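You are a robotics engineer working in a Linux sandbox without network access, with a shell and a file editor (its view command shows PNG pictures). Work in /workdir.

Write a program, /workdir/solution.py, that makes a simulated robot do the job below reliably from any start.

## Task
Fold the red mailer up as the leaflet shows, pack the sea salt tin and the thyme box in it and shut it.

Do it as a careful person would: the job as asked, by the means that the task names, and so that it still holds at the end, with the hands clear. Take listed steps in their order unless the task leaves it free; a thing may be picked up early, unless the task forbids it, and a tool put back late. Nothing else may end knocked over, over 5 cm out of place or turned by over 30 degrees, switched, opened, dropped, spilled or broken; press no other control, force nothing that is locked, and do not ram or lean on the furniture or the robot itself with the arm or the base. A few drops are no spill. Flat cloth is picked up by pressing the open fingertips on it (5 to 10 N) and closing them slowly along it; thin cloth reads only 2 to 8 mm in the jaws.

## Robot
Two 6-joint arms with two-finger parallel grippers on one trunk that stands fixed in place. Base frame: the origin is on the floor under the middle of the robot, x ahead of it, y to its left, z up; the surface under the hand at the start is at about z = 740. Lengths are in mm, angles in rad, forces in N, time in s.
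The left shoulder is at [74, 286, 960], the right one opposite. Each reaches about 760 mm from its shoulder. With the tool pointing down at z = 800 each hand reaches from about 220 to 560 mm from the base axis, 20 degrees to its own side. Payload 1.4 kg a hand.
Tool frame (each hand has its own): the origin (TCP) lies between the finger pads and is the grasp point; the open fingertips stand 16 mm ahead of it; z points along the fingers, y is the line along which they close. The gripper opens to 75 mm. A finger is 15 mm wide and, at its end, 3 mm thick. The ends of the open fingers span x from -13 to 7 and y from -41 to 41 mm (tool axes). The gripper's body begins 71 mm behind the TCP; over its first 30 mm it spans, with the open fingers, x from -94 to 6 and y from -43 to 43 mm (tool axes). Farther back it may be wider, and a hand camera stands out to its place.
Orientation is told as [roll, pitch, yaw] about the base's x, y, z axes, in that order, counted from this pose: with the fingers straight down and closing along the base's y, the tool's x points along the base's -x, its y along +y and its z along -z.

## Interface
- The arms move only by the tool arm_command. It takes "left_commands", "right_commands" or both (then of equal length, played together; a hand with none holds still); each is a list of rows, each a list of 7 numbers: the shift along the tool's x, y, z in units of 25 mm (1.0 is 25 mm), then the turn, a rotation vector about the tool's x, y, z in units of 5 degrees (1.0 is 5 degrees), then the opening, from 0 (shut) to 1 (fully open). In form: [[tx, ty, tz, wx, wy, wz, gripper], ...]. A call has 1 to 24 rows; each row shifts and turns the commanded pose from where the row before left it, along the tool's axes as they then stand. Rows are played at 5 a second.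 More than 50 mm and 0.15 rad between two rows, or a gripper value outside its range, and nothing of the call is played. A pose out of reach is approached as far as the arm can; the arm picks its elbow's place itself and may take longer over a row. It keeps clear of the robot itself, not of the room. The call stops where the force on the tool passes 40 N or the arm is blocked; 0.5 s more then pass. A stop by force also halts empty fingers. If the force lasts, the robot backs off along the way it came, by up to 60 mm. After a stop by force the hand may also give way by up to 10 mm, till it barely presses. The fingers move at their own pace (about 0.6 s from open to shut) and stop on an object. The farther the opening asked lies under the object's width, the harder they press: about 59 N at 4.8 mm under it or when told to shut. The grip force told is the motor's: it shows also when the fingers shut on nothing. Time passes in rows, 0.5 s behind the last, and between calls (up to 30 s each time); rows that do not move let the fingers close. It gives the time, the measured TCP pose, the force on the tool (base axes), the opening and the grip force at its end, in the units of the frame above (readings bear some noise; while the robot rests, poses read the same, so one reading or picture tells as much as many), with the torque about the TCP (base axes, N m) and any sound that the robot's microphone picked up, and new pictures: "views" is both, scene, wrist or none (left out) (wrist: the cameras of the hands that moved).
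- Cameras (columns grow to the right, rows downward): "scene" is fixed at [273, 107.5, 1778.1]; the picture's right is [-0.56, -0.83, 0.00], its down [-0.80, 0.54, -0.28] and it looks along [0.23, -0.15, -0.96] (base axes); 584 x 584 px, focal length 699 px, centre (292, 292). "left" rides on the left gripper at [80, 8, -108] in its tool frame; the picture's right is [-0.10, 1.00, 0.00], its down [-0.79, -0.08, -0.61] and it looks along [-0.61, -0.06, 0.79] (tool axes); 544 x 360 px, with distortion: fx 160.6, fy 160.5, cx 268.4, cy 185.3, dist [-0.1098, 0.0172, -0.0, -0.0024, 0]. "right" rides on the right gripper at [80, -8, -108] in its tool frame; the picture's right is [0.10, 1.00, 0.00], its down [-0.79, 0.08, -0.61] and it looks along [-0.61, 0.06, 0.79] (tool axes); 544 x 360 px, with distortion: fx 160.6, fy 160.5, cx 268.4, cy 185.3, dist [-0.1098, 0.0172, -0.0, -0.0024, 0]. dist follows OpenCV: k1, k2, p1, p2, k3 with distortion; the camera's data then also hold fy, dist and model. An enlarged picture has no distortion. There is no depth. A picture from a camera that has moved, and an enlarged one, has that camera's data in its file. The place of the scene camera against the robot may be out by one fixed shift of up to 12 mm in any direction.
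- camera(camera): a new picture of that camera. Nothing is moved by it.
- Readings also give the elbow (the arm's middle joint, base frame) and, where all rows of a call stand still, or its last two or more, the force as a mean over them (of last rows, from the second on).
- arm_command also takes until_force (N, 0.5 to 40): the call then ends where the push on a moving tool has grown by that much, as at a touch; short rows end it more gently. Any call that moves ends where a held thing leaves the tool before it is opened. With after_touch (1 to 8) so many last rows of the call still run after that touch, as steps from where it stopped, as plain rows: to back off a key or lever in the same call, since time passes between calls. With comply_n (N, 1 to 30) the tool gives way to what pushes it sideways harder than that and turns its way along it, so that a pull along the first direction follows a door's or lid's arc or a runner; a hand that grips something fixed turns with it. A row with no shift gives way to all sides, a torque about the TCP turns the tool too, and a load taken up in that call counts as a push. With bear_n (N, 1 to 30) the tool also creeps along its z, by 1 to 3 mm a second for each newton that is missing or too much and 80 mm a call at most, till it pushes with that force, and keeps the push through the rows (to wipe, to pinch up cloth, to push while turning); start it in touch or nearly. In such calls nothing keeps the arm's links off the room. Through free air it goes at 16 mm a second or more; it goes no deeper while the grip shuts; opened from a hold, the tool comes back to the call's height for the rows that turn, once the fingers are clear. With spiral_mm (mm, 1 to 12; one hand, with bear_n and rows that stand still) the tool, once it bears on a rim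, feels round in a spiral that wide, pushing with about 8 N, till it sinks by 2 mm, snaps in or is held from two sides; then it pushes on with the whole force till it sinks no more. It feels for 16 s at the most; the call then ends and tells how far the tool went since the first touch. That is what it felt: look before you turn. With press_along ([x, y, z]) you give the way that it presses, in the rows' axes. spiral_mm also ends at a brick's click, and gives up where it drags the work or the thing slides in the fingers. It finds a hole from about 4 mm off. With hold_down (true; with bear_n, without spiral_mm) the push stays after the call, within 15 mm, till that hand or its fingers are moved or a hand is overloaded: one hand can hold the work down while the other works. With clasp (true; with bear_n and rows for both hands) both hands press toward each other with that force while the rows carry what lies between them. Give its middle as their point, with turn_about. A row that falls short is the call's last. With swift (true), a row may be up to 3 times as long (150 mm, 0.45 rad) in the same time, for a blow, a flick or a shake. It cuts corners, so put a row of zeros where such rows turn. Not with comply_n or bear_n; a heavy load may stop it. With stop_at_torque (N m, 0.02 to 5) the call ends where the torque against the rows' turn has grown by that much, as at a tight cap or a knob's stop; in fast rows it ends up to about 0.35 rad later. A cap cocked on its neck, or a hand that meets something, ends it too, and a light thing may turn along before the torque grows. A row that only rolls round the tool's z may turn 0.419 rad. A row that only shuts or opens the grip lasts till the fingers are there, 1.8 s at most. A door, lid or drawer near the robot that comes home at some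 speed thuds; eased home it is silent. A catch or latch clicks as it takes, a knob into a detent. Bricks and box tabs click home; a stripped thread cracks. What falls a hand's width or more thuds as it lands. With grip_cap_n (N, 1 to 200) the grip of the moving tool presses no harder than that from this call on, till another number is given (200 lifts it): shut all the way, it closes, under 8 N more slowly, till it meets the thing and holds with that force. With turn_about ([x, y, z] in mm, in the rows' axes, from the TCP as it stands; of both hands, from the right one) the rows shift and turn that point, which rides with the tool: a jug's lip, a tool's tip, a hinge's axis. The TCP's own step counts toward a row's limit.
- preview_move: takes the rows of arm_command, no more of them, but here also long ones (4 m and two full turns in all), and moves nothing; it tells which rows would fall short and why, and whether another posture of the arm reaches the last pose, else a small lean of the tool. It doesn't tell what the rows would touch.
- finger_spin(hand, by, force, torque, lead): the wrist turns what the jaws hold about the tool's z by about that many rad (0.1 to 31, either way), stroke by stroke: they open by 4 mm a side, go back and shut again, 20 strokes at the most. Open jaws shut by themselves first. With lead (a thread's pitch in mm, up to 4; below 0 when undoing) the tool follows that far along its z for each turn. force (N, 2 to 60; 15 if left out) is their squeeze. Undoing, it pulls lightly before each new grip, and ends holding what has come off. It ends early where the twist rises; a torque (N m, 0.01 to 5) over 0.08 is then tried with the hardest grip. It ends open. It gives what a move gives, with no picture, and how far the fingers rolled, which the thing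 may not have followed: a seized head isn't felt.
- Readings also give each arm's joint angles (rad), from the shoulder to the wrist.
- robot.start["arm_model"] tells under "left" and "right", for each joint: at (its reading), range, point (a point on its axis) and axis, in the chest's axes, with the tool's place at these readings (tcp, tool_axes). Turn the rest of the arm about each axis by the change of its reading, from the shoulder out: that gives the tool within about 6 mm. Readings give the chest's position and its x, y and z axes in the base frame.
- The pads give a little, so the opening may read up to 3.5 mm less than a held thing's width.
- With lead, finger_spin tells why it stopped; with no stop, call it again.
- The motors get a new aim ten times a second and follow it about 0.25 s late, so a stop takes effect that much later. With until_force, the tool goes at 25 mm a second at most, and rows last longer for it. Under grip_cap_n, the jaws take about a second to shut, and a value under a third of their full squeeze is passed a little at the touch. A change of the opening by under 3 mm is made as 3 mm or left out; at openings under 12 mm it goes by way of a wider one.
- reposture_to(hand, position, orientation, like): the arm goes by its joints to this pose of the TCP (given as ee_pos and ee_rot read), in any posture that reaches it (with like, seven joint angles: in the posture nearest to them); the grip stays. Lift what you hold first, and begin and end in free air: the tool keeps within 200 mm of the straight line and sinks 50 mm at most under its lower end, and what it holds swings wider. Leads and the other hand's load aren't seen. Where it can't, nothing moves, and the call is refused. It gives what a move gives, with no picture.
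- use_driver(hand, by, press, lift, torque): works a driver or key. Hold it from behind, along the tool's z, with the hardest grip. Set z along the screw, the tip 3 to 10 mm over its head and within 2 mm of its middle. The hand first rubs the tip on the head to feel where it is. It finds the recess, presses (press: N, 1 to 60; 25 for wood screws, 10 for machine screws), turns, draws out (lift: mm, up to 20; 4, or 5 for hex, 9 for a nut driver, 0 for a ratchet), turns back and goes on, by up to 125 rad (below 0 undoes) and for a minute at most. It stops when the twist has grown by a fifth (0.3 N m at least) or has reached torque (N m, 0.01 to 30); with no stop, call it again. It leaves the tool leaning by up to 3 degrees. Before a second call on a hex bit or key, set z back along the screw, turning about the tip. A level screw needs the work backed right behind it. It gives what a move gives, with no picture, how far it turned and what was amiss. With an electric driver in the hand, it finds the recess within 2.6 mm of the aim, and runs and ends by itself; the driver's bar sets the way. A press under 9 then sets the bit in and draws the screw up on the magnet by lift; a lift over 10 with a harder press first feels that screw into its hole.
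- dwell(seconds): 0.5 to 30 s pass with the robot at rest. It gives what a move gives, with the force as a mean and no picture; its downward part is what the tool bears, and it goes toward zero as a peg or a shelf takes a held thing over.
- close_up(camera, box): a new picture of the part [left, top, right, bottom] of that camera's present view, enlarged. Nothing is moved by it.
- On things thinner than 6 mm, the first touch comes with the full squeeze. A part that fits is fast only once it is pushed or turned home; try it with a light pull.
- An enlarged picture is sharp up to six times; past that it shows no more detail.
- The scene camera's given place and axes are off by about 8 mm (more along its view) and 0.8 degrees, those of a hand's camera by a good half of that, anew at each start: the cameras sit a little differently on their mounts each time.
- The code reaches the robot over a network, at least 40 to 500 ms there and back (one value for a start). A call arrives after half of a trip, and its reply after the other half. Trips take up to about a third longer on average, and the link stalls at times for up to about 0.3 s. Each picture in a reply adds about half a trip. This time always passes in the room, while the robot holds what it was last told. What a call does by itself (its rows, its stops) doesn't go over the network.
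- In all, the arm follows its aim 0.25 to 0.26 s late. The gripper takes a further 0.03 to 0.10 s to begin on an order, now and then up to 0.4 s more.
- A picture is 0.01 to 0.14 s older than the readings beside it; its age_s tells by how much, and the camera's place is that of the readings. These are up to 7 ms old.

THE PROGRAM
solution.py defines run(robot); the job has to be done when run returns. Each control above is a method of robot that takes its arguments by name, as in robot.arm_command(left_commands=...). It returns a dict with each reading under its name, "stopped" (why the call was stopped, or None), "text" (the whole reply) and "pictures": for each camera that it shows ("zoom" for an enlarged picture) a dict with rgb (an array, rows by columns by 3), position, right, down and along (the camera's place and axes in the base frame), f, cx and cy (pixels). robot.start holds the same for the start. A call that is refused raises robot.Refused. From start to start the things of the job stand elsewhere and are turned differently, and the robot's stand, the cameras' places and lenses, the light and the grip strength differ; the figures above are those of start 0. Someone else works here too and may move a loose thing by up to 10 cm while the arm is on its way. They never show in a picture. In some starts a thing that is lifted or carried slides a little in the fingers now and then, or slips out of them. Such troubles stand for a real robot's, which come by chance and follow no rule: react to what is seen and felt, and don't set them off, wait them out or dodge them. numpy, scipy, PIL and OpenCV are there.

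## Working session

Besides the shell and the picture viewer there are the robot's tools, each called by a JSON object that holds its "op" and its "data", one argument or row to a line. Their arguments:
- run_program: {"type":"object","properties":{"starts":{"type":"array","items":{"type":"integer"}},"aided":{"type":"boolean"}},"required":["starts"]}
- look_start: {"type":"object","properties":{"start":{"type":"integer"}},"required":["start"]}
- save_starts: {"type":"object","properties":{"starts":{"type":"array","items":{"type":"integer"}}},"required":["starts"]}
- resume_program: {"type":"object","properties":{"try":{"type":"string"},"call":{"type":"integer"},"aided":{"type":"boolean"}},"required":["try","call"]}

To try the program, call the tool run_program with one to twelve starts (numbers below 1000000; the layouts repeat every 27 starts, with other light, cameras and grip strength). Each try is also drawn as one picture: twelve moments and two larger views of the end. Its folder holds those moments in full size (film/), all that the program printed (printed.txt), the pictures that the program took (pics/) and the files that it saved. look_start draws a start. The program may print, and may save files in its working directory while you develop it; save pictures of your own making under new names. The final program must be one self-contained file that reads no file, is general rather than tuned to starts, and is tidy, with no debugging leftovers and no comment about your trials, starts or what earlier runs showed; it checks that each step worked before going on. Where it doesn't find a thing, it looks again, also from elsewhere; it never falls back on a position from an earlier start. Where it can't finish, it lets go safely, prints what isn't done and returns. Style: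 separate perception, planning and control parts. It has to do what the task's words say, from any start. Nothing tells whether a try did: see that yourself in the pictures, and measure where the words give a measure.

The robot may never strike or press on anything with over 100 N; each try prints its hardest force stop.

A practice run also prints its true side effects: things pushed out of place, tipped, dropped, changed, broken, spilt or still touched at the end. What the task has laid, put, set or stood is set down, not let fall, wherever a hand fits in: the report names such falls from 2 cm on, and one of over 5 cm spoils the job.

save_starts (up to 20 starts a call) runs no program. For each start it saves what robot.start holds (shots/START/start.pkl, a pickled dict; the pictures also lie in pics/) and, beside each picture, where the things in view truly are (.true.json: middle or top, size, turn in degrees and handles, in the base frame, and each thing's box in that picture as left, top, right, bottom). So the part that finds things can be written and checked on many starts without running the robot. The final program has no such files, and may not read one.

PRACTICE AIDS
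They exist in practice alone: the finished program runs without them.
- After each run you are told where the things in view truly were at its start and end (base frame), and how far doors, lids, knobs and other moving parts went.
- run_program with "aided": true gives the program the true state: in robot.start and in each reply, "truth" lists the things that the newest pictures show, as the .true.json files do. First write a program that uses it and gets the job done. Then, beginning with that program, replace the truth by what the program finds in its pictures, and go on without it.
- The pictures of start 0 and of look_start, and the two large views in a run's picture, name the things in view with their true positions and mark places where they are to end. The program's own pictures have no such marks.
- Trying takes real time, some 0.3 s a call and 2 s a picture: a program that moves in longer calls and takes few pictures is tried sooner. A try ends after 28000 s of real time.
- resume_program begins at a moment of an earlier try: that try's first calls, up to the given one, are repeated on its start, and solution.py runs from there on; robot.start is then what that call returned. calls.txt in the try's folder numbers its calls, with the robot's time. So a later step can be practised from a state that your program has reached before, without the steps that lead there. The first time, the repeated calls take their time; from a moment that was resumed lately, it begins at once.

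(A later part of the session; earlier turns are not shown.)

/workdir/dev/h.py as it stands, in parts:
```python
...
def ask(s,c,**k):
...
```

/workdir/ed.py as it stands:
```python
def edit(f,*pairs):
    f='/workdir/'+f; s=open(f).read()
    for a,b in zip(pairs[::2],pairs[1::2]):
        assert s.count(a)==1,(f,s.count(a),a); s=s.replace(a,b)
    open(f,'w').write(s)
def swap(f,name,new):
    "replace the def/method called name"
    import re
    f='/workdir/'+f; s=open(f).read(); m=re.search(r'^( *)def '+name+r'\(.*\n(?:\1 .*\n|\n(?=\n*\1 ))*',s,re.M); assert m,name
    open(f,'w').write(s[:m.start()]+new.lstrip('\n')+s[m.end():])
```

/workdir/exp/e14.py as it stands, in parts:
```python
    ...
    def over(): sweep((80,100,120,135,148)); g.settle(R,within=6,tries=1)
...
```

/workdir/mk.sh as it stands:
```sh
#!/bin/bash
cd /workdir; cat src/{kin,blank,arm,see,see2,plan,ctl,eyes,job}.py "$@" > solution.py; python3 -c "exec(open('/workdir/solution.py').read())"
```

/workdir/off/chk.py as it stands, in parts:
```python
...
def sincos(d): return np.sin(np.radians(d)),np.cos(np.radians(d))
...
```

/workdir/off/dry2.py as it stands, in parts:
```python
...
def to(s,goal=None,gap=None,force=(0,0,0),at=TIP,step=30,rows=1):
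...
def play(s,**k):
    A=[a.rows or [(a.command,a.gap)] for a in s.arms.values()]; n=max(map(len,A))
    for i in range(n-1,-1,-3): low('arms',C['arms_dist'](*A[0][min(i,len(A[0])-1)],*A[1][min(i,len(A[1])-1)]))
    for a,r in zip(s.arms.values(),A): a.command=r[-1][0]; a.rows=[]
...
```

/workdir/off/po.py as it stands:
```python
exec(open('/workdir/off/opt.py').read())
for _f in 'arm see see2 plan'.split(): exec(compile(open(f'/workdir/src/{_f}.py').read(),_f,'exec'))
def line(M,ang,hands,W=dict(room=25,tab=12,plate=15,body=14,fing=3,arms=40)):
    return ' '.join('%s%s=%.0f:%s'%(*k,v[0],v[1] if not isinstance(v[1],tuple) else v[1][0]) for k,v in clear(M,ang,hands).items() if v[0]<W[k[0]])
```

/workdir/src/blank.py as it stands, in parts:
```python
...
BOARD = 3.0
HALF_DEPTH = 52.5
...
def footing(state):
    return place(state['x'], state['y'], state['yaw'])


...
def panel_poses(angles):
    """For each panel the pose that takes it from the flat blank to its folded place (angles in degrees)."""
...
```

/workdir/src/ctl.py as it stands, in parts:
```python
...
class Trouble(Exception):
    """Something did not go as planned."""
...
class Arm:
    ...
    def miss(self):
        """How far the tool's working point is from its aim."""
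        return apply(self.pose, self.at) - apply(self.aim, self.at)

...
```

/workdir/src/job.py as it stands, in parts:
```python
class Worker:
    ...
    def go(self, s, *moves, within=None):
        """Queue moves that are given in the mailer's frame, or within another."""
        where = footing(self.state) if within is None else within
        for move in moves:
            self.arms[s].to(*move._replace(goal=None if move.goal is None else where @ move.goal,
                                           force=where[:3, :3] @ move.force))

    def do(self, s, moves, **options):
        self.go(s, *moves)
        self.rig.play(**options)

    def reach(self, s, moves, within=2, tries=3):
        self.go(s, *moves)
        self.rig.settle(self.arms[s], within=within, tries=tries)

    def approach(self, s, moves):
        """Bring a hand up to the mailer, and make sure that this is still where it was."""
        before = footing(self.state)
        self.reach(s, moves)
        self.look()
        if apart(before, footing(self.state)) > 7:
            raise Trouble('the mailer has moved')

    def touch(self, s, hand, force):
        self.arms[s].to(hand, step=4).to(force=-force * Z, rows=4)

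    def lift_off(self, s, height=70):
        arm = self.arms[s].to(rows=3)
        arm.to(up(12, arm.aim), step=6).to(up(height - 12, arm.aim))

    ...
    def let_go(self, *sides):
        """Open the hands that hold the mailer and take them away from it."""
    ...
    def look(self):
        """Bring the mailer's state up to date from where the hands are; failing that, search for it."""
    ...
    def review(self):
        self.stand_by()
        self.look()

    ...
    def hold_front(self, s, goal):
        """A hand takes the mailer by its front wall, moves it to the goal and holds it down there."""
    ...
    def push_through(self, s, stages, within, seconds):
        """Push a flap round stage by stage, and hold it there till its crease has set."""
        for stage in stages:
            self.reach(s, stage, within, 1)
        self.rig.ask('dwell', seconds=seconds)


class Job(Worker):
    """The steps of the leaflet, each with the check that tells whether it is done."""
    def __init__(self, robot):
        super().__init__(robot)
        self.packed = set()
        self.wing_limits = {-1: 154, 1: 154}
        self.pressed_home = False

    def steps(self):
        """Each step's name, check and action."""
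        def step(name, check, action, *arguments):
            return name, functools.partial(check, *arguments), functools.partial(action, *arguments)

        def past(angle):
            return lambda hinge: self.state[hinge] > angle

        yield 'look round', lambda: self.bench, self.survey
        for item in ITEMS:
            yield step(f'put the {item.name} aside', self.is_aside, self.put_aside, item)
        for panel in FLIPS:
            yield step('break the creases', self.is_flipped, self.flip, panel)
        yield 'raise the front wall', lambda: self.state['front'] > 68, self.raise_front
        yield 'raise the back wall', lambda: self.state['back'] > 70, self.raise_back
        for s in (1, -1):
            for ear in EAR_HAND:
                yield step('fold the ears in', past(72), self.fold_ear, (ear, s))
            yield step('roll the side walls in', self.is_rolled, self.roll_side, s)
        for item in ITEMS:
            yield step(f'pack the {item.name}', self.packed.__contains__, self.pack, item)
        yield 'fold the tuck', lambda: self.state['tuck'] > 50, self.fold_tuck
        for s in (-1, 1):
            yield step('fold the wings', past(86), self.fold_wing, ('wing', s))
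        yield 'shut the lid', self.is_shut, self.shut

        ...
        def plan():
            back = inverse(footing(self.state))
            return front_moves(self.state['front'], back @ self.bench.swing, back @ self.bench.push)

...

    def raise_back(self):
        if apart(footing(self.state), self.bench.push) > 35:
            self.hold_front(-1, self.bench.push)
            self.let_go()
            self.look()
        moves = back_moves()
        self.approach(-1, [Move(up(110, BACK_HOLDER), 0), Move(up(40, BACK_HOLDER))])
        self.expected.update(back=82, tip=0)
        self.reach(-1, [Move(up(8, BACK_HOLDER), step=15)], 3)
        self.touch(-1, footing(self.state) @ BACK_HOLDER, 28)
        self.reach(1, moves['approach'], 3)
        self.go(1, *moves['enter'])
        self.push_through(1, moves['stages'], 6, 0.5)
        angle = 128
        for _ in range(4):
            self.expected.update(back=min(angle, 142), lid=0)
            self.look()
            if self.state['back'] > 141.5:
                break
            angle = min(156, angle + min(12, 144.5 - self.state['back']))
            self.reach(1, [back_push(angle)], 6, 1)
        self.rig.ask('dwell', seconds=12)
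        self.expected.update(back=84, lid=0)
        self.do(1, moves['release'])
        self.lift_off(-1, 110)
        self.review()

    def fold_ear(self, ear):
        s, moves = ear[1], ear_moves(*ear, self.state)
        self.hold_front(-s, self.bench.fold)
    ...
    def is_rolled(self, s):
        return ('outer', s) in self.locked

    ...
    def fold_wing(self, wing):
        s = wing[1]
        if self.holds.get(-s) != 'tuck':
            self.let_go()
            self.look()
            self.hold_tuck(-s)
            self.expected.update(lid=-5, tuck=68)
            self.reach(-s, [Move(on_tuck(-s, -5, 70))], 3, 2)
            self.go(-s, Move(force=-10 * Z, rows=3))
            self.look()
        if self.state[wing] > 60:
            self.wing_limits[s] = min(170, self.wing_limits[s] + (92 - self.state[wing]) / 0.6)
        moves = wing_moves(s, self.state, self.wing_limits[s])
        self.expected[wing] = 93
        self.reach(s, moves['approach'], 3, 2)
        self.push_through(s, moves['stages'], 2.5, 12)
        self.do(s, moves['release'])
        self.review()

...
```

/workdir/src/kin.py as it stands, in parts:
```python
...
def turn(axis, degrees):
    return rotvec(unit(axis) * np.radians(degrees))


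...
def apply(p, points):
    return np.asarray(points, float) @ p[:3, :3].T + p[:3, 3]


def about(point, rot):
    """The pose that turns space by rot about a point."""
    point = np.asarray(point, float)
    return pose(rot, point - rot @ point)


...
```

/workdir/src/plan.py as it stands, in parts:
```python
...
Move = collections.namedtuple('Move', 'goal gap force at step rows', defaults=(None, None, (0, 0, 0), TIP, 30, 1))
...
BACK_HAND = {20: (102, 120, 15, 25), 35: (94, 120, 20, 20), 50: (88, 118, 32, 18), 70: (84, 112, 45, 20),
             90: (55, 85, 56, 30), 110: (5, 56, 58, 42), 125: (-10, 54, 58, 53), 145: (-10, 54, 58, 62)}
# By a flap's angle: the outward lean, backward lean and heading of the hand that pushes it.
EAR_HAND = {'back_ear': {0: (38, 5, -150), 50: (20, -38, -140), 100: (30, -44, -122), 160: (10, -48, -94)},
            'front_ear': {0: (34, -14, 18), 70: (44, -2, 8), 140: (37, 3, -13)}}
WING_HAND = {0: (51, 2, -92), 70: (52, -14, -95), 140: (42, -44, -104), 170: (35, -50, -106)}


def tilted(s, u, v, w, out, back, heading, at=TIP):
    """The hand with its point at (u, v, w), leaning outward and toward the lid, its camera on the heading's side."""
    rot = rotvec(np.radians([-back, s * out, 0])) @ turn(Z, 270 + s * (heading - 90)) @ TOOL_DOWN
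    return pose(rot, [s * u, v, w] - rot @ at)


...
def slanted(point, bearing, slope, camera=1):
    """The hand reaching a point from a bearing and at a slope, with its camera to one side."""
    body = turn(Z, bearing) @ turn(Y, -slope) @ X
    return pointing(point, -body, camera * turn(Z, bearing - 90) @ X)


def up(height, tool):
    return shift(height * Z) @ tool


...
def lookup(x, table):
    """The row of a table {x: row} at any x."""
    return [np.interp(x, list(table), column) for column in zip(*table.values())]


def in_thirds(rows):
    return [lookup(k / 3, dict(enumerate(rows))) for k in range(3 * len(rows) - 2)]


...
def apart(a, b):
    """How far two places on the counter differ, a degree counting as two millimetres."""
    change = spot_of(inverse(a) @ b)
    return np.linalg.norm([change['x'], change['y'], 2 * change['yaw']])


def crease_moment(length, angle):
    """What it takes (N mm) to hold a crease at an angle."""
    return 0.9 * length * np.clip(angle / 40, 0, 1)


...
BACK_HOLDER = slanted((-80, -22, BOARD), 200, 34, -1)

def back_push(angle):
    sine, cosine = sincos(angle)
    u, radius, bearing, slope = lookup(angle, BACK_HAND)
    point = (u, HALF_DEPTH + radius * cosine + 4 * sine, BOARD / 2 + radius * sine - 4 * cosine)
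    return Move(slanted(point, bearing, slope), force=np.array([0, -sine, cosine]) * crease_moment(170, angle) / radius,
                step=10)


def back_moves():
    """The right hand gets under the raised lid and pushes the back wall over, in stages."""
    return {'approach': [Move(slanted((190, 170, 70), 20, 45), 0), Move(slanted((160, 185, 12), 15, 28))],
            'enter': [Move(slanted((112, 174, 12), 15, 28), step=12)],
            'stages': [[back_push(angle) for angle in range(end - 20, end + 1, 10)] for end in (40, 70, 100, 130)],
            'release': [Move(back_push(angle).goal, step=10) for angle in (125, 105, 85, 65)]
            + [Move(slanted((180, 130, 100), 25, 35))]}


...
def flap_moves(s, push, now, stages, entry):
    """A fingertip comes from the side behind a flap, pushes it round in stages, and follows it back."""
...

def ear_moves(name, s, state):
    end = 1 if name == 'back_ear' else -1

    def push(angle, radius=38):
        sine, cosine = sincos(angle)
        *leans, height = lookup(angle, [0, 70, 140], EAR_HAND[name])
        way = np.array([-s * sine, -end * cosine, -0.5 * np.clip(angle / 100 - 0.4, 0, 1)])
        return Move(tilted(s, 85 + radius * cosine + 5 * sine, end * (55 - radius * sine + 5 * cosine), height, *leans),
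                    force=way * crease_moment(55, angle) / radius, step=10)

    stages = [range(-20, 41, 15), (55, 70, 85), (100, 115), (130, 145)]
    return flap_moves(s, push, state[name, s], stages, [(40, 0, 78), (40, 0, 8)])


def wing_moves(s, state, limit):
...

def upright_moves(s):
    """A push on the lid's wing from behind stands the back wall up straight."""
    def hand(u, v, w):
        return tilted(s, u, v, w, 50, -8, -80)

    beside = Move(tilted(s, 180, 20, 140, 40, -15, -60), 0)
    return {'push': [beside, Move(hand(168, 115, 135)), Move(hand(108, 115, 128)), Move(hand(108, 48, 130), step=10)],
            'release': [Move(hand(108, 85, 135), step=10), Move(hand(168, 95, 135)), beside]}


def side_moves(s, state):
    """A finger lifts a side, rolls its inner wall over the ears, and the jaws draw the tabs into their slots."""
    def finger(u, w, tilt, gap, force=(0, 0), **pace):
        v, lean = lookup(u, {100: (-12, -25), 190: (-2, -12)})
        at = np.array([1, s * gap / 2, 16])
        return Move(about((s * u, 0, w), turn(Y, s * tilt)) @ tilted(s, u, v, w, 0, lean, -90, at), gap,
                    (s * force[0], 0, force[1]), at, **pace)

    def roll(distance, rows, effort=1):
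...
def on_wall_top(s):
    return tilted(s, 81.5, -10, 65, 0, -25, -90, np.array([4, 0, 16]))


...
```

```bash
cd /workdir && python3 - <<'E'
from ed import *
edit('src/plan.py',"""{'back_ear': {0: (38, 5, -150), 50: (20, -38, -140), 100: (30, -44, -122), 160: (10, -48, -94)},
""","""{'back_ear': {-20: (35, 1, -120), 10: (34, 0, -142), 45: (22, -34, -148), 70: (18, -44, -135),
                         100: (20, -45, -110), 135: (8, -46, -90)},
""")
swap('src/plan.py','back_push','''
def back_push(angle, extra=0):
    sine, cosine = sincos(angle)
    u, radius, bearing, slope = lookup(angle, BACK_HAND)
    point = (u, HALF_DEPTH + radius * cosine + 4 * sine, BOARD / 2 + radius * sine - 4 * cosine)
    force = np.array([0, -sine, cosine]) * (crease_moment(170, angle) / radius + extra)
    return Move(slanted(point, bearing, slope), force=force, step=10, rows=3 if extra else 1)
''')
swap('src/plan.py','ear_moves','''
def ear_moves(name, s, state, limit):
    end = 1 if name == 'back_ear' else -1

    def push(angle, radius=35):
        sine, cosine = sincos(angle)
        point = 85 + radius * cosine + 5 * sine, end * (55 - radius * sine + 5 * cosine), 16
        way = np.array([-s * sine, -end * cosine, -0.5 * np.clip(angle / 100 - 0.4, 0, 1)])
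        return Move(tilted(s, *point, *lookup(angle, EAR_HAND[name])), force=way * crease_moment(55, angle) / radius,
                    step=10)

    stages = [range(-20, 41, 15), (55, 70), (85, 100), (115, 130), np.linspace(140, limit, 2)]
    return flap_moves(s, push, state[name, s], stages, [(40, 0, 78), (40, 0, 8)])
''')
swap('src/plan.py','upright_moves','''
def upright_moves(s, state):
    """A push on the lid's wing from behind stands the back wall up straight."""
    def hand(u, v, w):
        return tilted(s, u, v, w, 50, -8, -80)

    behind = max(110, apply(panel_poses(state)['wing', s], (s * 128, 190, 0))[1] + 25)
    beside = Move(tilted(s, 190, 20, 145, 40, -15, -60), 0)
    return {'push': [beside, Move(hand(168, behind, 135)), Move(hand(106, behind, 122)),
                     Move(hand(106, 47, 128), step=10)],
            'release': [Move(hand(106, 85, 133), step=10), Move(hand(168, 95, 135)), beside]}
''')
swap('src/plan.py','side_moves','''
def side_finger(s, u, w, tilt, gap, force=(0, 0), **pace):
    """The inner fingertip at (u, w) across a side of the mailer, the hand tilted outward."""
    v, lean = lookup(u, {100: (-12, -25), 190: (-2, -12)})
    at = np.array([1, s * gap / 2, 16])
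    return Move(about((s * u, 0, w), turn(Y, s * tilt)) @ tilted(s, u, v, w, 0, lean, -90, at), gap,
                (s * force[0], 0, force[1]), at, **pace)


def side_path(s, distance, rows, effort=1):
    """The fingertip stays on one point of the inner wall through rows of (outer, top, inner, tilt, gap)."""
    moves = []
    for outer, top, inner, tilt, gap in in_thirds(rows):
        wall = panel_poses({('outer', s): outer, ('top', s): top, ('inner', s): inner})['inner', s]
        u, _, w = apply(wall, (s * (156 + distance), 0, -2))
        sine, cosine = sincos(min(175, outer + top + inner / 2))
        push = effort * (crease_moment(105, outer) / (68 + distance) + crease_moment(70, 2 * top) / (distance + 7))
        moves.append(side_finger(s, s * u, w, tilt, gap, (-push * sine, push * cosine), step=12))
    return moves


def lift_moves(s):
    """A fingertip gets under a side and lifts it far enough to stay half raised."""
    rows = [(0, 0, 20, 56, 0), (25, 5, 30, 56, 0), (55, 5, 30, 56, 0), (82, 5, 30, 50, 0)]
    return {'approach': [side_finger(s, 235, 60, 45, 0), side_finger(s, 228, 8, 56, 0)],
            'enter': [side_finger(s, 203, 8, 56, 0, step=8)],
            'raise': side_path(s, 44, rows),
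            'release': side_path(s, 44, rows[:0:-1], 0) + [side_finger(s, 225, 80, 45, 0)]}


def roll_moves(s, outer, curled):
    """A fingertip rolls the inner wall over the ears, and the jaws draw its tabs down into their slots."""
    finger = functools.partial(side_finger, s)
    if curled:
        stages = [[(outer, 30, 73, 45, 40), (86, 30, 73, 32, 40)], [(86, 30, 73, 32, 40), (90, 85, 70, 25, 30)]]
        entry = [finger(160, 110, 45, 40)]
    else:
        stages = [[(28, 0, 20, 56, 10), (60, 2, 22, 52, 40), (86, 5, 25, 35, 40)],
                  [(86, 5, 25, 35, 40), (88, 40, 40, 32, 35), (90, 95, 50, 25, 30)]]
        entry = [finger(225, 90, 45, 10), finger(205, 45, 56, 10)]
    return {'approach': entry + side_path(s, 12, stages[0][:1], 0),
            'stages': [side_path(s, 12, stage) for stage in stages],
            'above': [finger(150, 110, 0, 48), finger(58, 85, 0, 48)],
            'straddle': [finger(58, 46, 0, 48, (0, -2), rows=5), finger(56, 12, 0, 48, (1, -2), step=6)],
            'narrow': [finger(65, 13, 0, 30, rows=3)],
            'squeeze': [finger(85, 13, 0, 0, rows=3), finger(85, 13, 0, 0, rows=6)],
            'ease': [finger(85, 12, 0, 0, rows=5)],
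            'draw': [finger(85, 7, 0, 0, (0, -force), rows=5) for force in (12, 18, 24)],
            'regrip': [finger(85, 12, 0, 0, rows=3), finger(80, 14, 0, 18, rows=4), finger(80, 20, 0, 18, rows=2),
                       finger(85, 20, 0, 0, rows=7)]}
''')
swap('src/job.py','raise_back','''
    def raise_back(self):
        if apart(footing(self.state), self.bench.push) > 35:
            self.hold_front(-1, self.bench.push)
            self.let_go()
            self.look()
        moves = back_moves()
        self.approach(-1, [Move(up(110, BACK_HOLDER), 0), Move(up(40, BACK_HOLDER))])
        self.expected.update(back=82, tip=0)
        self.reach(-1, [Move(up(8, BACK_HOLDER), step=15)], 3)
        self.touch(-1, footing(self.state) @ BACK_HOLDER, 28)
        self.reach(1, moves['approach'], 3)
        self.go(1, *moves['enter'])
        self.push_through(1, moves['stages'], 5, 0.5)
        force = 3
        for _ in range(6):
            self.do(1, [back_push(138, force)])
            self.expected.update(back=139, lid=0)
            self.look()
            lack = 144.5 - overfold(self.state)
            if lack < 1.5:
                break
            force += min(4, lack / 1.5)
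        self.rig.ask('dwell', seconds=12)
        self.expected.update(back=86, lid=0)
        self.do(1, moves['release'])
        self.lift_off(-1, 110)
        self.review()
''')
edit('src/plan.py','def back_moves():','''def overfold(state):
    """How far the back wall is pushed over. Past 135 degrees its ears bend back, which tells the angle too."""
    return (state['back'] + 135 - state['back_ear', 1] / 2.2) / 2


def back_moves():''')
swap('src/job.py','fold_ear','''
    def limit(self, flap):
        """How far to push a flap so that it springs back to a right angle: farther, if once was not enough."""
        if self.state[flap] > 60:
            self.limits[flap] = min(170, self.limits[flap] + (92 - self.state[flap]) / 0.6)
        return self.limits[flap]

    def fold_ear(self, ear):
        s = ear[1]
        self.hold_front(-s, self.bench.fold)
        moves = ear_moves(*ear, self.state, self.limit(ear))
        self.expected[ear] = 89
        self.reach(s, moves['approach'], 3, 2)
        self.push_through(s, moves['stages'], 3, 12)
        self.do(s, moves['release'])
        self.review()

    def lift_side(self, wall):
        s, moves = wall[1], lift_moves(wall[1])
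        self.hold_front(-s, self.bench.fold)
        self.expected[wall] = 40
        self.reach(s, moves['approach'], 2, 2)
        self.do(s, moves['enter'])
        self.reach(s, moves['raise'], 4, 1)
        self.do(s, moves['release'])
        self.review()
''')
swap('src/job.py','roll_side','''
    def latch(self, s, moves):
        """Squeeze the double wall and draw its inner half down. Tells whether the tabs clicked home."""
        arm, clicks = self.arms[s], self.rig.clicks
        self.reach(s, moves['straddle'], 3, 2)
        if arm.miss()[2] > 8:
            raise Trouble('the side wall is not between the fingers')
        self.do(s, moves['narrow'], grip_cap_n=200)
        self.do(s, moves['squeeze'])
        for grip, phase in ((6, 'ease'), (9, 'regrip'), (4, 'regrip')):
            for stroke in [moves[phase]] + [[move] for move in moves['draw']]:
                if self.rig.clicks < clicks + 2:
                    self.do(s, stroke, grip_cap_n=grip)
        arm.to(arm.pose, rows=3)
        self.rig.play(grip_cap_n=2)
        self.do(s, [Move(gap=40, rows=6)], grip_cap_n=200)
        arm.to(up(70, arm.aim))
        return self.rig.clicks > clicks

    def roll_side(self, s):
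        self.hold_front(-s, self.bench.fold)
        if not self.is_rolled(-s):
            self.expected.update(back=86)
            for moves in upright_moves(s, self.state).values():
                self.do(s, moves)
        curled = self.locked.pop(('top', s), None) is None
        moves = roll_moves(s, self.state['outer', s], curled)
        self.expected.update({('outer', s): 52, ('top', s): 30, ('inner', s): 73})
        if self.state['outer', s] < 75:
            self.reach(s, moves['approach'], 2, 2)
            self.push_through(s, moves['stages'], 4, 8)
        else:
            self.reach(s, moves['above'])
        if not self.latch(s, moves):
            return self.review()
        done = {('outer', s): 90, ('top', s): 94, ('inner', s): 86, **{(ear, s): 90 for ear in EAR_HAND}}
        self.expected.update(done, back=89)
        self.reach(s, [Move(up(25, on_wall_top(s)), 0), Move(up(7, on_wall_top(s)), step=8)])
        self.do(s, [Move(on_wall_top(s), step=3), Move(force=-24 * Z, rows=12)])
        self.lift_off(s, 30)
        self.review()
        if self.state['outer', s] > 84:
            self.locked.update(done)
            if self.is_rolled(-s):
                self.locked.update(front=90, back=90)
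''')
edit('src/job.py',"self.wing_limits = {-1: 154, 1: 154}","self.limits = {(flap, s): angle for flap, angle in OVERFOLDS.items() for s in (-1, 1)}",
"""        if self.state[wing] > 60:
            self.wing_limits[s] = min(170, self.wing_limits[s] + (92 - self.state[wing]) / 0.6)
        moves = wing_moves(s, self.state, self.wing_limits[s])
""","""        moves = wing_moves(s, self.state, self.limit(wing))
""","self.state['back'] > 70, self.raise_back","self.state['back'] > 82, self.raise_back",
"past(72), self.fold_ear, (ear, s))\n","past(84), self.fold_ear, (ear, s))\n            yield step('raise the outer walls', past(28), self.lift_side, ('outer', s))\n")
edit('src/plan.py',"WING_HAND = {0:","WING_HAND = {0:","""140: (42, -44, -104), 170: (35, -50, -106)}
""","""140: (42, -44, -104), 170: (35, -50, -106)}
OVERFOLDS = {'back_ear': 154, 'front_ear': 149, 'wing': 154}
""")
E
cat src/see.py src/see2.py; cat off/dry2.py
```

```text
# ---------------------------------------------------------------- perception

RED = 0.2
BORDER_PANEL, BORDER_POINT, BORDER_NORMAL, BORDER_CUT = border_points()
MOVED_BY = np.array([[key not in PANELS or hangs_on(name, key) for key in FREEDOMS] for name in PANELS])
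SIDES = [ConvexHull(panel[3]).equations for panel in PANELS.values()]


def project(lens, local):
    """Pixels of points given in a camera's axes."""
    x, y = np.moveaxis(local[..., :2] / np.maximum(local[..., 2:], 3), -1, 0)
    if 'dist' in lens:
        k1, k2, p1, p2, _ = lens['dist']
        square = np.minimum(x * x + y * y, 9)
        scale = 1 + k1 * square + k2 * square ** 2 + np.clip(2 * p1 * y + 2 * p2 * x, -0.1, 0.1)
        x, y = x * scale + p2 * square, y * scale + p1 * square
    return np.stack([lens['cx'] + lens['f'] * x, lens['cy'] + lens.get('fy', lens['f']) * y], -1) - 0.5


def sample(image, pixels):
    """An image at a table of pixels; zero outside it."""
    pixels = np.clip(pixels, -9, 9999).astype(np.float32)
    return cv2.remap(image, pixels[..., 0], pixels[..., 1], cv2.INTER_LINEAR)


def paint(mask, pixels, value=1):
    hull = cv2.convexHull(np.round(np.clip(pixels, -2e4, 2e4) * 8).astype(np.int32))
    cv2.fillConvexPoly(mask, hull, value, cv2.LINE_8, 3)


class View:
    """A picture, the place of its camera, and which part of it the robot does not hide."""

    SHRINK = 3

    def __init__(self, name, picture, locate, solids):
        self.name, self.lens, self.locate = name, picture, locate
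        self.pose = locate()[0]
        self.rgb = cv2.GaussianBlur(picture['rgb'].astype(np.float32), (0, 0), 0.7)
        r, g, b = np.moveaxis(self.rgb, -1, 0)
        self.red = (r - 2 * g + b) / (r + g + 40)
        self.clear = np.ones_like(r)
        for solid in solids:
            local = apply(inverse(self.pose), solid)
            if np.linalg.norm(local.mean(0)) > 60 and local[:, 2].max() > 10:
                paint(self.clear, project(picture, local), 0)
        self.clear = cv2.erode(self.clear, np.ones((7, 7)), borderValue=0)
        vote = np.where(self.red > RED, 1, -self.clear).astype(np.float32)
        self.vote = cv2.resize(vote, None, fx=1 / self.SHRINK, fy=1 / self.SHRINK, interpolation=cv2.INTER_AREA)

    def pixels(self, points):
        return project(self.lens, apply(inverse(self.pose), points))

    def colours(self, points):
        """Logarithms of red, green and blue at a table of points; nan where the view does not show them."""
        pixels = self.pixels(points)
        seen = (sample(self.clear, pixels) > 0.9) & ((points - self.pose[:3, 3]) @ self.pose[:3, 2] > 20)
        return np.where(seen[..., None], np.log(sample(self.rgb, pixels) + 12), np.nan)


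def climb(score, start, steps, rounds):
    """Pattern search: better the entries of a dict one at a time, with steps that halve each round."""
    best, top = dict(start), score(start)
    for level in range(rounds):
        for _ in range(4):
            before = top
            for key, sign in itertools.product(steps, (1, -1)):
                while (value := score(trial := {**best, key: best[key] + sign * steps[key] / 2 ** level})) > top:
                    best, top = trial, value
            if top == before:
                break
    return best, top


@functools.lru_cache(8)
def folded_corners(angles):
    poses = panel_poses(dict(zip(HINGES, angles)))
    parts = [apply(poses[name], np.insert(panel[3], 2, BOARD / 2, 1)) for name, panel in PANELS.items()]
    return np.vstack(parts), np.cumsum([len(part) for part in parts])[:-1]


def footprint(state):
    """The corners of each panel in the base frame."""
    points, cuts = folded_corners(tuple(state[name] for name in HINGES))
    return np.split(apply(frame(state), points), cuts)


def silhouette(view, state):
    points, cuts = folded_corners(tuple(state[name] for name in HINGES))
    mask = np.zeros_like(view.vote)
    for part in np.split((view.pixels(apply(frame(state), points)) + 0.5) / view.SHRINK - 0.5, cuts):
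        paint(mask, part)
    return mask


def overlap(views, state):
    """Red pixels, less others, inside the outline that the mailer would have."""
    return sum(float(np.vdot(silhouette(view, state), view.vote)) for view in views)


def search_mailer(views, state):
    """The place on the counter, and the turn, at which a mailer folded like this matches the views best."""
    score = functools.partial(overlap, views)
    seeds = [max(({**state, 'x': x, 'y': y, 'yaw': yaw} for x in range(280, 600, 60) for y in range(-270, 300, 60)),
                 key=score) for yaw in range(-180, 180, 20)]
    return max((climb(score, seed, {'x': 24, 'y': 24, 'yaw': 8}, 3) for seed in sorted(seeds, key=score)[-5:]),
               key=lambda found: found[1])[0]


def first_hit(eye, targets, poses):
    """For rays from the eye: how far before each target the first panel is met; minus infinity for none."""
    share = np.full(len(targets), np.inf)
    for panel, sides in zip(poses, SIDES):
        back = inverse(panel)
        start, ray = apply(back, eye), (targets - eye) @ back[:3, :3].T
        along = (BOARD / 2 - start[2]) / (ray[:, 2] + 1e-9)
        inside = ((start + along[:, None] * ray)[:, :2] @ sides[:, :2].T + sides[:, 2]).max(1) < 0.5
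        share = np.where(inside & (along > 0), np.minimum(share, along), share)
    return (1 - share) * np.linalg.norm(targets - eye, axis=1)


def red_borders(view, poses):
    """Points at which the view should show red ending: their panel numbers, places and outward directions."""
    eye, rots = view.pose[:3, 3], poses[BORDER_PANEL, :3, :3]
    points = np.einsum('nij,nj->ni', rots, BORDER_POINT) + poses[BORDER_PANEL, :3, 3]
    normals, faces, sight = np.einsum('nij,nj->ni', rots, BORDER_NORMAL), rots[:, :, 2], unit(eye - points)
    aspect = (faces * sight).sum(1)
    facing = np.sign(aspect)[:, None]
    outward = unit(np.cross(np.cross(faces, normals), sight)) * facing
    points = points + BOARD / 2 * np.where(BORDER_CUT[:, None], faces * facing, outward)
    shows_cut = BORDER_CUT & ((normals * sight).sum(1) > 0.55)
    beside = first_hit(eye, points + 3 * outward, poses)
    seen = (first_hit(eye, points, poses) < 2) & np.where(shows_cut, beside < -4, np.isinf(beside))
    seen &= np.abs(aspect) > 0.1
    seen &= (sample(view.clear, view.pixels(points)[None])[0] > 0.9) & ((points - eye) @ view.pose[:3, 2] > 30)
    return BORDER_PANEL[seen], points[seen], outward[seen]


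def border_offsets(view, points, outward, reach):
    """How far (mm) outside each point the red really ends, nan if not within reach, and the size of a pixel there."""
    grain = 1 / np.linalg.norm(view.pixels(points + outward) - view.pixels(points), axis=1).clip(0.2)
    scale = np.maximum(1, grain)
    steps = np.arange(-reach - 1.5, reach + 1.6, 0.5)
    pixels = view.pixels(points[:, None] + steps[:, None] * (outward * scale[:, None])[:, None])
    red, clear = sample(view.red, pixels) - RED, sample(view.clear, pixels)
    inner, outer = red[:, 3:-3], red[:, 4:-2]
    ends = (inner > 0) & (outer <= 0) & (red[:, :-6] > 0) & (red[:, 6:] < -0.04) & (clear[:, 6:] > 0.9)
    places = np.where(ends, steps[3:-3] + 0.5 * inner / np.maximum(inner - outer, 1e-6), np.inf)
    nearest = places[np.arange(len(places)), np.abs(places).argmin(1)]
    return np.where(np.isinf(nearest), np.nan, nearest * scale), grain


def freedom_twists(state, poses):
    """For each freedom of the mailer, the velocity at the base's origin and the spin that one unit of it gives."""
    pivot = apply(poses[0], np.copysign(HALF_DEPTH, state['tip']) * Y)
    axles = [((state['x'], state['y'], 0), Z), (pivot, -poses[0, :3, 0]), (pivot, poses[0, :3, 1])]
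    axles += [(apply(panel, (*PANELS[name][1], BOARD / 2)), panel[:3, :2] @ PANELS[name][2])
              for name, panel in zip(HINGES, poses[1:])]
    return np.vstack([np.eye(3, 6), np.radians([[*np.cross(point, axis), *axis] for point, axis in axles])])


def fit_mailer(views, state, prior, spreads, reaches, unknown=None):
    """Gauss-Newton fit of the mailer's borders to the views.

    Each view may be a little off. unknown maps camera names to (errors, spreads) that are fitted too, in place.
    Gives the state, and for each view how many points of the border were found and how many were sought.
    """
    unknown = unknown or {}
    jitter = [0.4] * 3 + [1.2] * 3 + [0.5] if unknown else [0.8] * 3 + [2.0] * 3 + [0.4]
    values = {'mailer': np.array([state[key] for key in FREEDOMS], float)}
    means, widths = [[prior[key] for key in FREEDOMS]], [[spreads[key] for key in FREEDOMS]]
    for view in views:
        values[view] = np.zeros(7)
        means.append(np.zeros(7))
        widths.append([0.3] * 6 + [0.5] if view.name == 'scene' else jitter)
    for name, (errors, spread) in unknown.items():
        values[name] = errors
        means.append(errors.copy())
        widths.append(spread)
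    means, weights = np.concatenate(means), 1 / np.concatenate(widths) ** 2
    slots = dict(zip(values, np.split(np.arange(len(means)), np.cumsum([len(part) for part in values.values()]))))
    for reach in reaches:
        state = dict(zip(FREEDOMS, values['mailer']))
        poses = frame(state) @ np.array(list(panel_poses(state).values()))
        twists = freedom_twists(state, poses)
        matrix, pull = np.diag(weights), weights * (means - np.concatenate(list(values.values())))
        tally = np.zeros((len(views), 2))
        for number, view in enumerate(views):
            camera, effects = view.locate()
            view.pose = camera @ nudge(values[view])
            panels, points, outward = red_borders(view, poses)
            if not len(points):
                continue
            offsets, grain = border_offsets(view, points, outward, reach)
            offsets -= values[view][6] * grain
            noise = np.hypot(0.3 + reach / 6, grain / 2)
            trust = np.nan_to_num(1 / (1 + (offsets / noise / 2) ** 2) ** 2) / noise ** 2
            by_mailer = np.hstack([outward, np.cross(points, outward)]) @ twists.T * MOVED_BY[panels]
            by_camera = -np.hstack([outward, np.cross(points - camera[:3, 3], outward)])
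            columns = [by_mailer, by_camera @ nudge_effects(camera), grain[:, None]]
            used = [*slots['mailer'], *slots[view]]
            if view.name in unknown:
                columns.append(by_camera @ effects)
                used += list(slots[view.name])
            slopes = np.hstack(columns)
            matrix[np.ix_(used, used)] += slopes.T @ (slopes * trust[:, None])
            pull[used] += slopes.T @ (trust * np.nan_to_num(offsets))
            tally[number] = (np.abs(offsets) < 2 * noise).sum(), len(offsets)
        change = np.linalg.solve(matrix, pull)
        for key, part in values.items():
            part += change[slots[key]]
    return dict(zip(FREEDOMS, values['mailer'])), tally


def track_mailer(views, last, expected, locked, radius=0):
    """The mailer's state, from the last one, the changes expected since and the creases that are locked.

    It is sought within a radius of where it should be. Gives None if the views do not bear the result out.
    """
    guess = {**last, **expected, **locked}
    loose = [key for key in HINGES if key in expected and key not in locked]
    steps = {key: step for key, step in dict(x=8, y=8, yaw=4, tip=4, back=6, lid=6).items() if key not in locked}

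    def score(state):
        return overlap(views, state) - 0.5 * sum(abs(state[key] - guess[key]) for key in HINGES)

    def improve(state):
        offsets = range(-radius, radius + 1, 40)
        state = max(({**state, 'x': state['x'] + x, 'y': state['y'] + y} for x in offsets for y in offsets), key=score)
        for _ in range(2):
            state = climb(score, state, steps, 2)[0]
            for key in loose:
                state = max([state] + [{**state, key: angle} for angle in range(-20, 151, 10)], key=score)
        return climb(score, state, {**steps, **dict.fromkeys(loose, 8)}, 3)[0]

    state = max((improve({**{key: guess[key] + share * (last[key] - guess[key]) for key in guess}, **locked})
                 for share in ((0, 0.5, 1) if expected else (0,))), key=score)
    spreads = {**dict.fromkeys(FREEDOMS, 3), 'x': 8, 'y': 8, **dict.fromkeys([*locked, 'lift', 'roll', 'tip'], 0.3)}
    prior = {**state, 'lift': 0, 'roll': 0, 'tip': 0}
    if abs(state['tip']) > 2:
        spreads['tip'], spreads['roll'], prior['tip'] = 4, 1, state['tip']
    state, tally = fit_mailer(views, state, prior, spreads, (8, 6, 4, 3, 2, 2))
    found, sought = tally.sum(0)
    return state if found > max(60, 0.65 * sought) else None


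def ground(cell, height):
    """A table of points at a height over the counter and its surroundings."""
    return np.stack(np.meshgrid(np.arange(100, 900, cell), np.arange(-640, 640, cell), COUNTER + height,
                                indexing='ij'), -1)[:, :, 0]


CELL = 4
MAP = ground(CELL, 0)


def mosaic(views, points):
    """The views' median colour at the points, each view's counted from the counter's own; zero where none sees."""
    counter = ground(20, 0)[12:28, 14:50]
    layers = []
    for view in views:
        colours = view.colours(counter).reshape(-1, 3)
        colours = colours[colours[:, 0] - colours[:, 1] < 0.3]
        if len(colours) > 20:
            layers.append(view.colours(points) - np.median(colours, 0))
    return np.ma.median(np.ma.masked_invalid(layers or [np.nan * points]), 0).filled(0).astype(np.float32)


def label_border(item):
    """Points along the four sides of an item's label, and their outward normals."""
    half, along = np.array([*item.label, 0]) / 2, np.linspace(-0.85, 0.85, 12)[:, None]
    normals = np.array([X, Y, -X, -Y])[:, None]
    return (normals + along * np.cross(Z, normals)) * half + ITEM_HEIGHT * Z, normals


def label_contrast(views, item, where, widths):
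    """For each side of the label, how clearly the views show it brighter than its rim (1 at best)."""
    points, normals = label_border(item)
    steps = np.hstack([np.repeat(normals * width, points.shape[1], 1) for width in widths])
    points = np.tile(points, (1, len(widths), 1))
    pairs = apply(where, np.vstack([points - steps, points + steps]))
    contrast = np.hstack([np.zeros((4, 4))]
                         + [np.subtract(*np.split(view.colours(pairs)[..., 0], 2)) for view in views])
    return np.nansum(np.tanh(2 * contrast), 1) / np.isfinite(contrast).sum(1)


def fit_item(views, item, where, steps):
    """The pose near a guess at which the item's label shows best, and how clearly it does."""
    def moved(change):
        return where @ pose(turn(Z, change.get('yaw', 0)) @ turn(X, change.get('pitch', 0)),
                            [change.get(key, 0) for key in 'xyz'])

    def clarity(change, widths=(0.7, 1.5, 2.5)):
        return label_contrast(views, item, moved(change), widths).mean()

    grid = [{**dict.fromkeys(steps, 0), 'x': x * steps['x'], 'y': y * steps['y']}
            for x in range(-4, 5) for y in range(-5, 6)]
    seeds = sorted(grid, key=functools.partial(clarity, widths=(2, 3, 4)))[-4:]
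    change, best = max((climb(clarity, seed, steps, 4) for seed in seeds), key=lambda found: found[1])
    return moved(change), best


def search_item(view, item):
    """The pose on the counter at which a view best shows a label with a rim of the item's colour, and how well."""
    points = ground(2.5, ITEM_HEIGHT)
    colours = mosaic([view], points)
    hue = colours @ np.float32(item.hue)
    patch = np.stack(np.mgrid[-55:56:2.5, -55:56:2.5, 0:1], -1)[:, :, 0]
    found = []
    for yaw in range(0, 180, 6):
        local = (patch @ turn(Z, yaw))[..., :2]
        beyond = np.dstack([local, -local]) - np.tile(item.label, 2) / 2
        rim, margin = np.abs(beyond.max(2) - 2.5) < 2, np.abs(beyond.max(2) + 3) < 2
        sides = [(rim & part, margin & part) for part in np.moveaxis(beyond == beyond.max(2, keepdims=True), 2, 0)]
        contrast = np.min([cv2.filter2D(colours[..., 0], -1, b / b.sum() - a / a.sum()) for a, b in sides], 0)
        tint = np.minimum(cv2.filter2D(hue, -1, rim / rim.sum()),
                          cv2.filter2D(hue, -1, rim / rim.sum() - margin / margin.sum()))
        match = np.minimum(contrast, 3 * tint)
        found.append((place(*points.reshape(-1, 3)[match.argmax(), :2], yaw), match.max()))
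    return max(found, key=lambda pair: pair[1])


def cell_of(points):
    cells = np.round((points[:, :2] - MAP[0, 0, :2]) / CELL).astype(int)
    return tuple(cells.clip(0, np.subtract(MAP.shape[:2], 1)).T)


def cover(points, margin=0):
    """The cells of the map within a margin of the points' convex hull."""
    mask = np.ones(MAP.shape[:2], np.uint8)
    paint(mask, (points[:, 1::-1] - MAP[0, 0, 1::-1]) / CELL, 0)
    return room_from(mask == 0) <= margin


def room_from(mask):
    """For each cell of the map, the distance to the nearest cell of the mask."""
    return CELL * cv2.distanceTransform(np.uint8(~mask), cv2.DIST_L2, 5)


def map_counter(views, state, places):
    """The x of the counter's near edge, and the cells taken by things that are no part of the job."""
    colours = cv2.medianBlur(mosaic(views, MAP), 5)
    light = colours.mean(2)
    coloured = np.ptp(colours, axis=2) > 0.25
    profile = np.median(light[:, 60:-60], 1)[:90]
    edge = MAP[2 + np.argmax(profile[4:] - profile[:-4]), 0, 0]
    taken = (cv2.morphologyEx(light.clip(0), cv2.MORPH_TOPHAT, np.ones((41, 1))) > 0.17) | coloured
    taken &= MAP[..., 0] > edge + 16
    for outline in footprint(state):
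        taken &= ~cover(outline, 12)
    for where in places:
        taken &= ~cover(where[None, :3, 3], 80)
    count, labels = cv2.connectedComponents(np.uint8(taken))
    return edge, taken & (np.bincount(labels[coloured], minlength=count)[labels] > 30)
"dry run with ideal robot and perception. usage: dry2.py layouts edge,leaflet,cy laststep"
import os; os.environ['OMP_NUM_THREADS']=os.environ['OPENBLAS_NUM_THREADS']='1'
import sys,pickle; C={}; exec(open('/workdir/off/chk.py').read(),C); sys.path.insert(0,'/workdir/off'); from things import find
for _f in 'kin blank arm see see2 plan ctl eyes job'.split(): exec(compile(open(f'/workdir/src/{_f}.py').read(),_f,'exec'))
class Fake:
    class Refused(Exception): pass
    start=pickle.load(open('/workdir/shots/9/start.pkl','rb'))
    def dwell(s,**k): return dict(text='')
LIM=dict(room=1,lean=-1,tab=10,guard=-3,body=6,fing=2,arms=40); worst={}
def low(k,v,tag=''):
    if v<worst.get(k,(LIM[k],))[0]:
        f=sys._getframe()
        while f.f_code.co_filename!='job' or f.f_code.co_name in('go','do','reach','approach','push_through'): f=f.f_back
        worst[k]=(v,'%s@%s%d'%(tag,f.f_code.co_name[:5],f.f_lineno))
short=lambda n:str(n) if not isinstance(n,tuple) else n[0]+'LR'[n[1]>0]
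ot=Arm.to; og=ArmModel.off_the_stand
def to(s,goal=None,gap=None,force=(0,0,0),at=TIP,step=30,rows=1):
    a0=s.aim; n=len(s.rows); ot(s,goal,gap,force,at,step,rows); h=s.side[0]
    for c,g in s.rows[n:]:
        q,r=s.model.kin.solve(c); rg=s.model.kin.range; low('room',r*100,h+str(np.minimum(q-rg[:,0],rg[:,1]-q).argmin()+1))
    q=s.model.joints(s.aim)[0]; low('lean',-57*np.linalg.norm(rotlog(s.aim[:3,:3].T@s.model.kin.forward(s.model.nearest(s.aim,s.at))[:3,:3])),h) if step!=30 or np.any(force) else 0; low('guard',s.model.kin.forward(q)[0,3]-og(s.model,q)[0,3],h)
    free=step==30 and rows==1 and not np.any(force) and not J.holds.get(1 if h=='r' else -1) in('front','tuck')
    for sh in ((.2,.4,.6,.8,1) if free else (1,)):
        st={**J.state,**J.expected} if J.late else J.state
        c=C['check'](s.side,blend(a0,s.aim,sh),s.gap,footing(st),st,['floor']); low('tab',c['tab'],h)
        for k in('body','fing') if free else (): low(k,c[k][0],h+':'+short(c[k][1]))
    if np.any(force): J.late=True
    s.width=52 if J.holds.get(1 if h=='r' else -1) in ITEMS else s.gap
    return s
Arm.to=to; Arm.pose=property(lambda s:s.aim if hasattr(s,'aim') else s.reading)
def play(s,**k):
    A=[a.rows or [(a.command,a.gap)] for a in s.arms.values()]; n=max(map(len,A))
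    for i in range(n-1,-1,-3): low('arms',C['arms_dist'](*A[0][min(i,len(A[0])-1)],*A[1][min(i,len(A[1])-1)]))
    for a,r in zip(s.arms.values(),A): a.command=r[-1][0]; a.rows=[]
Rig.play=play; Eyes.view=lambda *a:None; fit_item=lambda v,i,w,s:(w,1)
def look(s,*a): s.rig.play(); s.state={**s.state,**s.expected}; s.expected={}; s.late=False
def survey(s):
    t=find(N,'red mailer'); s.state.update(x=t['centre'][0],y=t['centre'][1],yaw=t['yaw']); s.true={}
    for it in ITEMS: t=find(N,it.name); s.places[it]=s.true[it]=place(*t['centre'][:2],t['yaw']+90)
    s.bench=Bench(EDGE,(MAP[...,0]>LEAF)|(MAP[...,1]<CY-385)|(MAP[...,1]>CY+385))
    for k,a in s.arms.items(): a.aim=a.command=place(385,0,-90)@tilted(k,*SURVEYS[0])
def sight(s,it,g): s.rig.play(); s.true[it]=g; return g
def search(s,it,v=()): s.places[it]=s.true[it]
osl=Worker.slide
def slide(s,paths,f):
    osl(s,paths,f)
    if len(paths)==1:
        (k,p),=paths.items(); it=ITEMS[k>0]; s.true[it]=shift(apply(p[-1],TIP)-apply(p[0],TIP))@s.true[it]; print(N,'pull',k)
Worker.look,Worker.survey,Worker.sight,Worker.search,Worker.slide=look,survey,sight,search,slide
for N in eval(sys.argv[1]):
  for EDGE,LEAF,CY in eval(sys.argv[2]):
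    J=Job(Fake()); J.late=False
    for i,(name,check,act) in enumerate(list(J.steps())[:int(sys.argv[3])]):
        for k in range(3):
            if check(): break
            act(); J.rig.play() if 0 else 0
            if 'aside' in name: it=act.args[0]; worst['to']=(J.places[it][0,3],',%d'%J.places[it][1,3])
        else: print(N,name,'NOT DONE')
        if worst: print(N,EDGE,CY,i,getattr(act,'func',act).__name__,' '.join('%s=%.0f%s'%(k,*v) for k,v in worst.items())); worst.clear()
```

```bash
cd /workdir && python3 - <<'E'
from ed import *
edit('src/job.py',"""        curled = self.locked.pop(('top', s), None) is None
        moves = roll_moves(s, self.state['outer', s], curled)
""","""        moves = roll_moves(s, self.state['outer', s], curled=('top', s) not in self.locked)
""","""            self.reach(s, moves['approach'], 2, 2)
            self.push_through(s, moves['stages'], 4, 8)
""","""            self.reach(s, moves['approach'], 2, 2)
            self.locked.pop(('top', s), None)
            self.push_through(s, moves['stages'], 4, 8)
""")
edit('off/dry2.py',"def look(s,*a): s.rig.play(); s.state={**s.state,**s.expected}; s.expected={}; s.late=False",
"""def look(s,*a): s.rig.play(); s.state={**s.state,**s.expected}; s.expected={}; s.late=False
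overfold=lambda st:144
_l=Job.latch
Job.latch=lambda *a:_l(*a) or True""")
E
timeout 500 python3 off/dry2.py "[9]" "[(250,700,0)]" 13 2>&1 | tail -12
```

```text
9 250 0 1 put_aside to=528,280
9 pull 1
9 250 0 2 put_aside to=528,-272
9 250 0 7 raise_front tab=6l@raise358 fing=-1l:front@raise360
9 250 0 8 raise_back tab=-3l@touch41 body=1l:wingL@lift_45 fing=-1l:wingL@lift_45
9 250 0 11 lift_side tab=1r@lift_412
9 250 0 12 roll_side body=-1r:tuck@stand51 fing=-1r:outerR@latch436
```

```bash
cd /workdir && ./mk.sh dev/h.py
```

```text
(no output)
```

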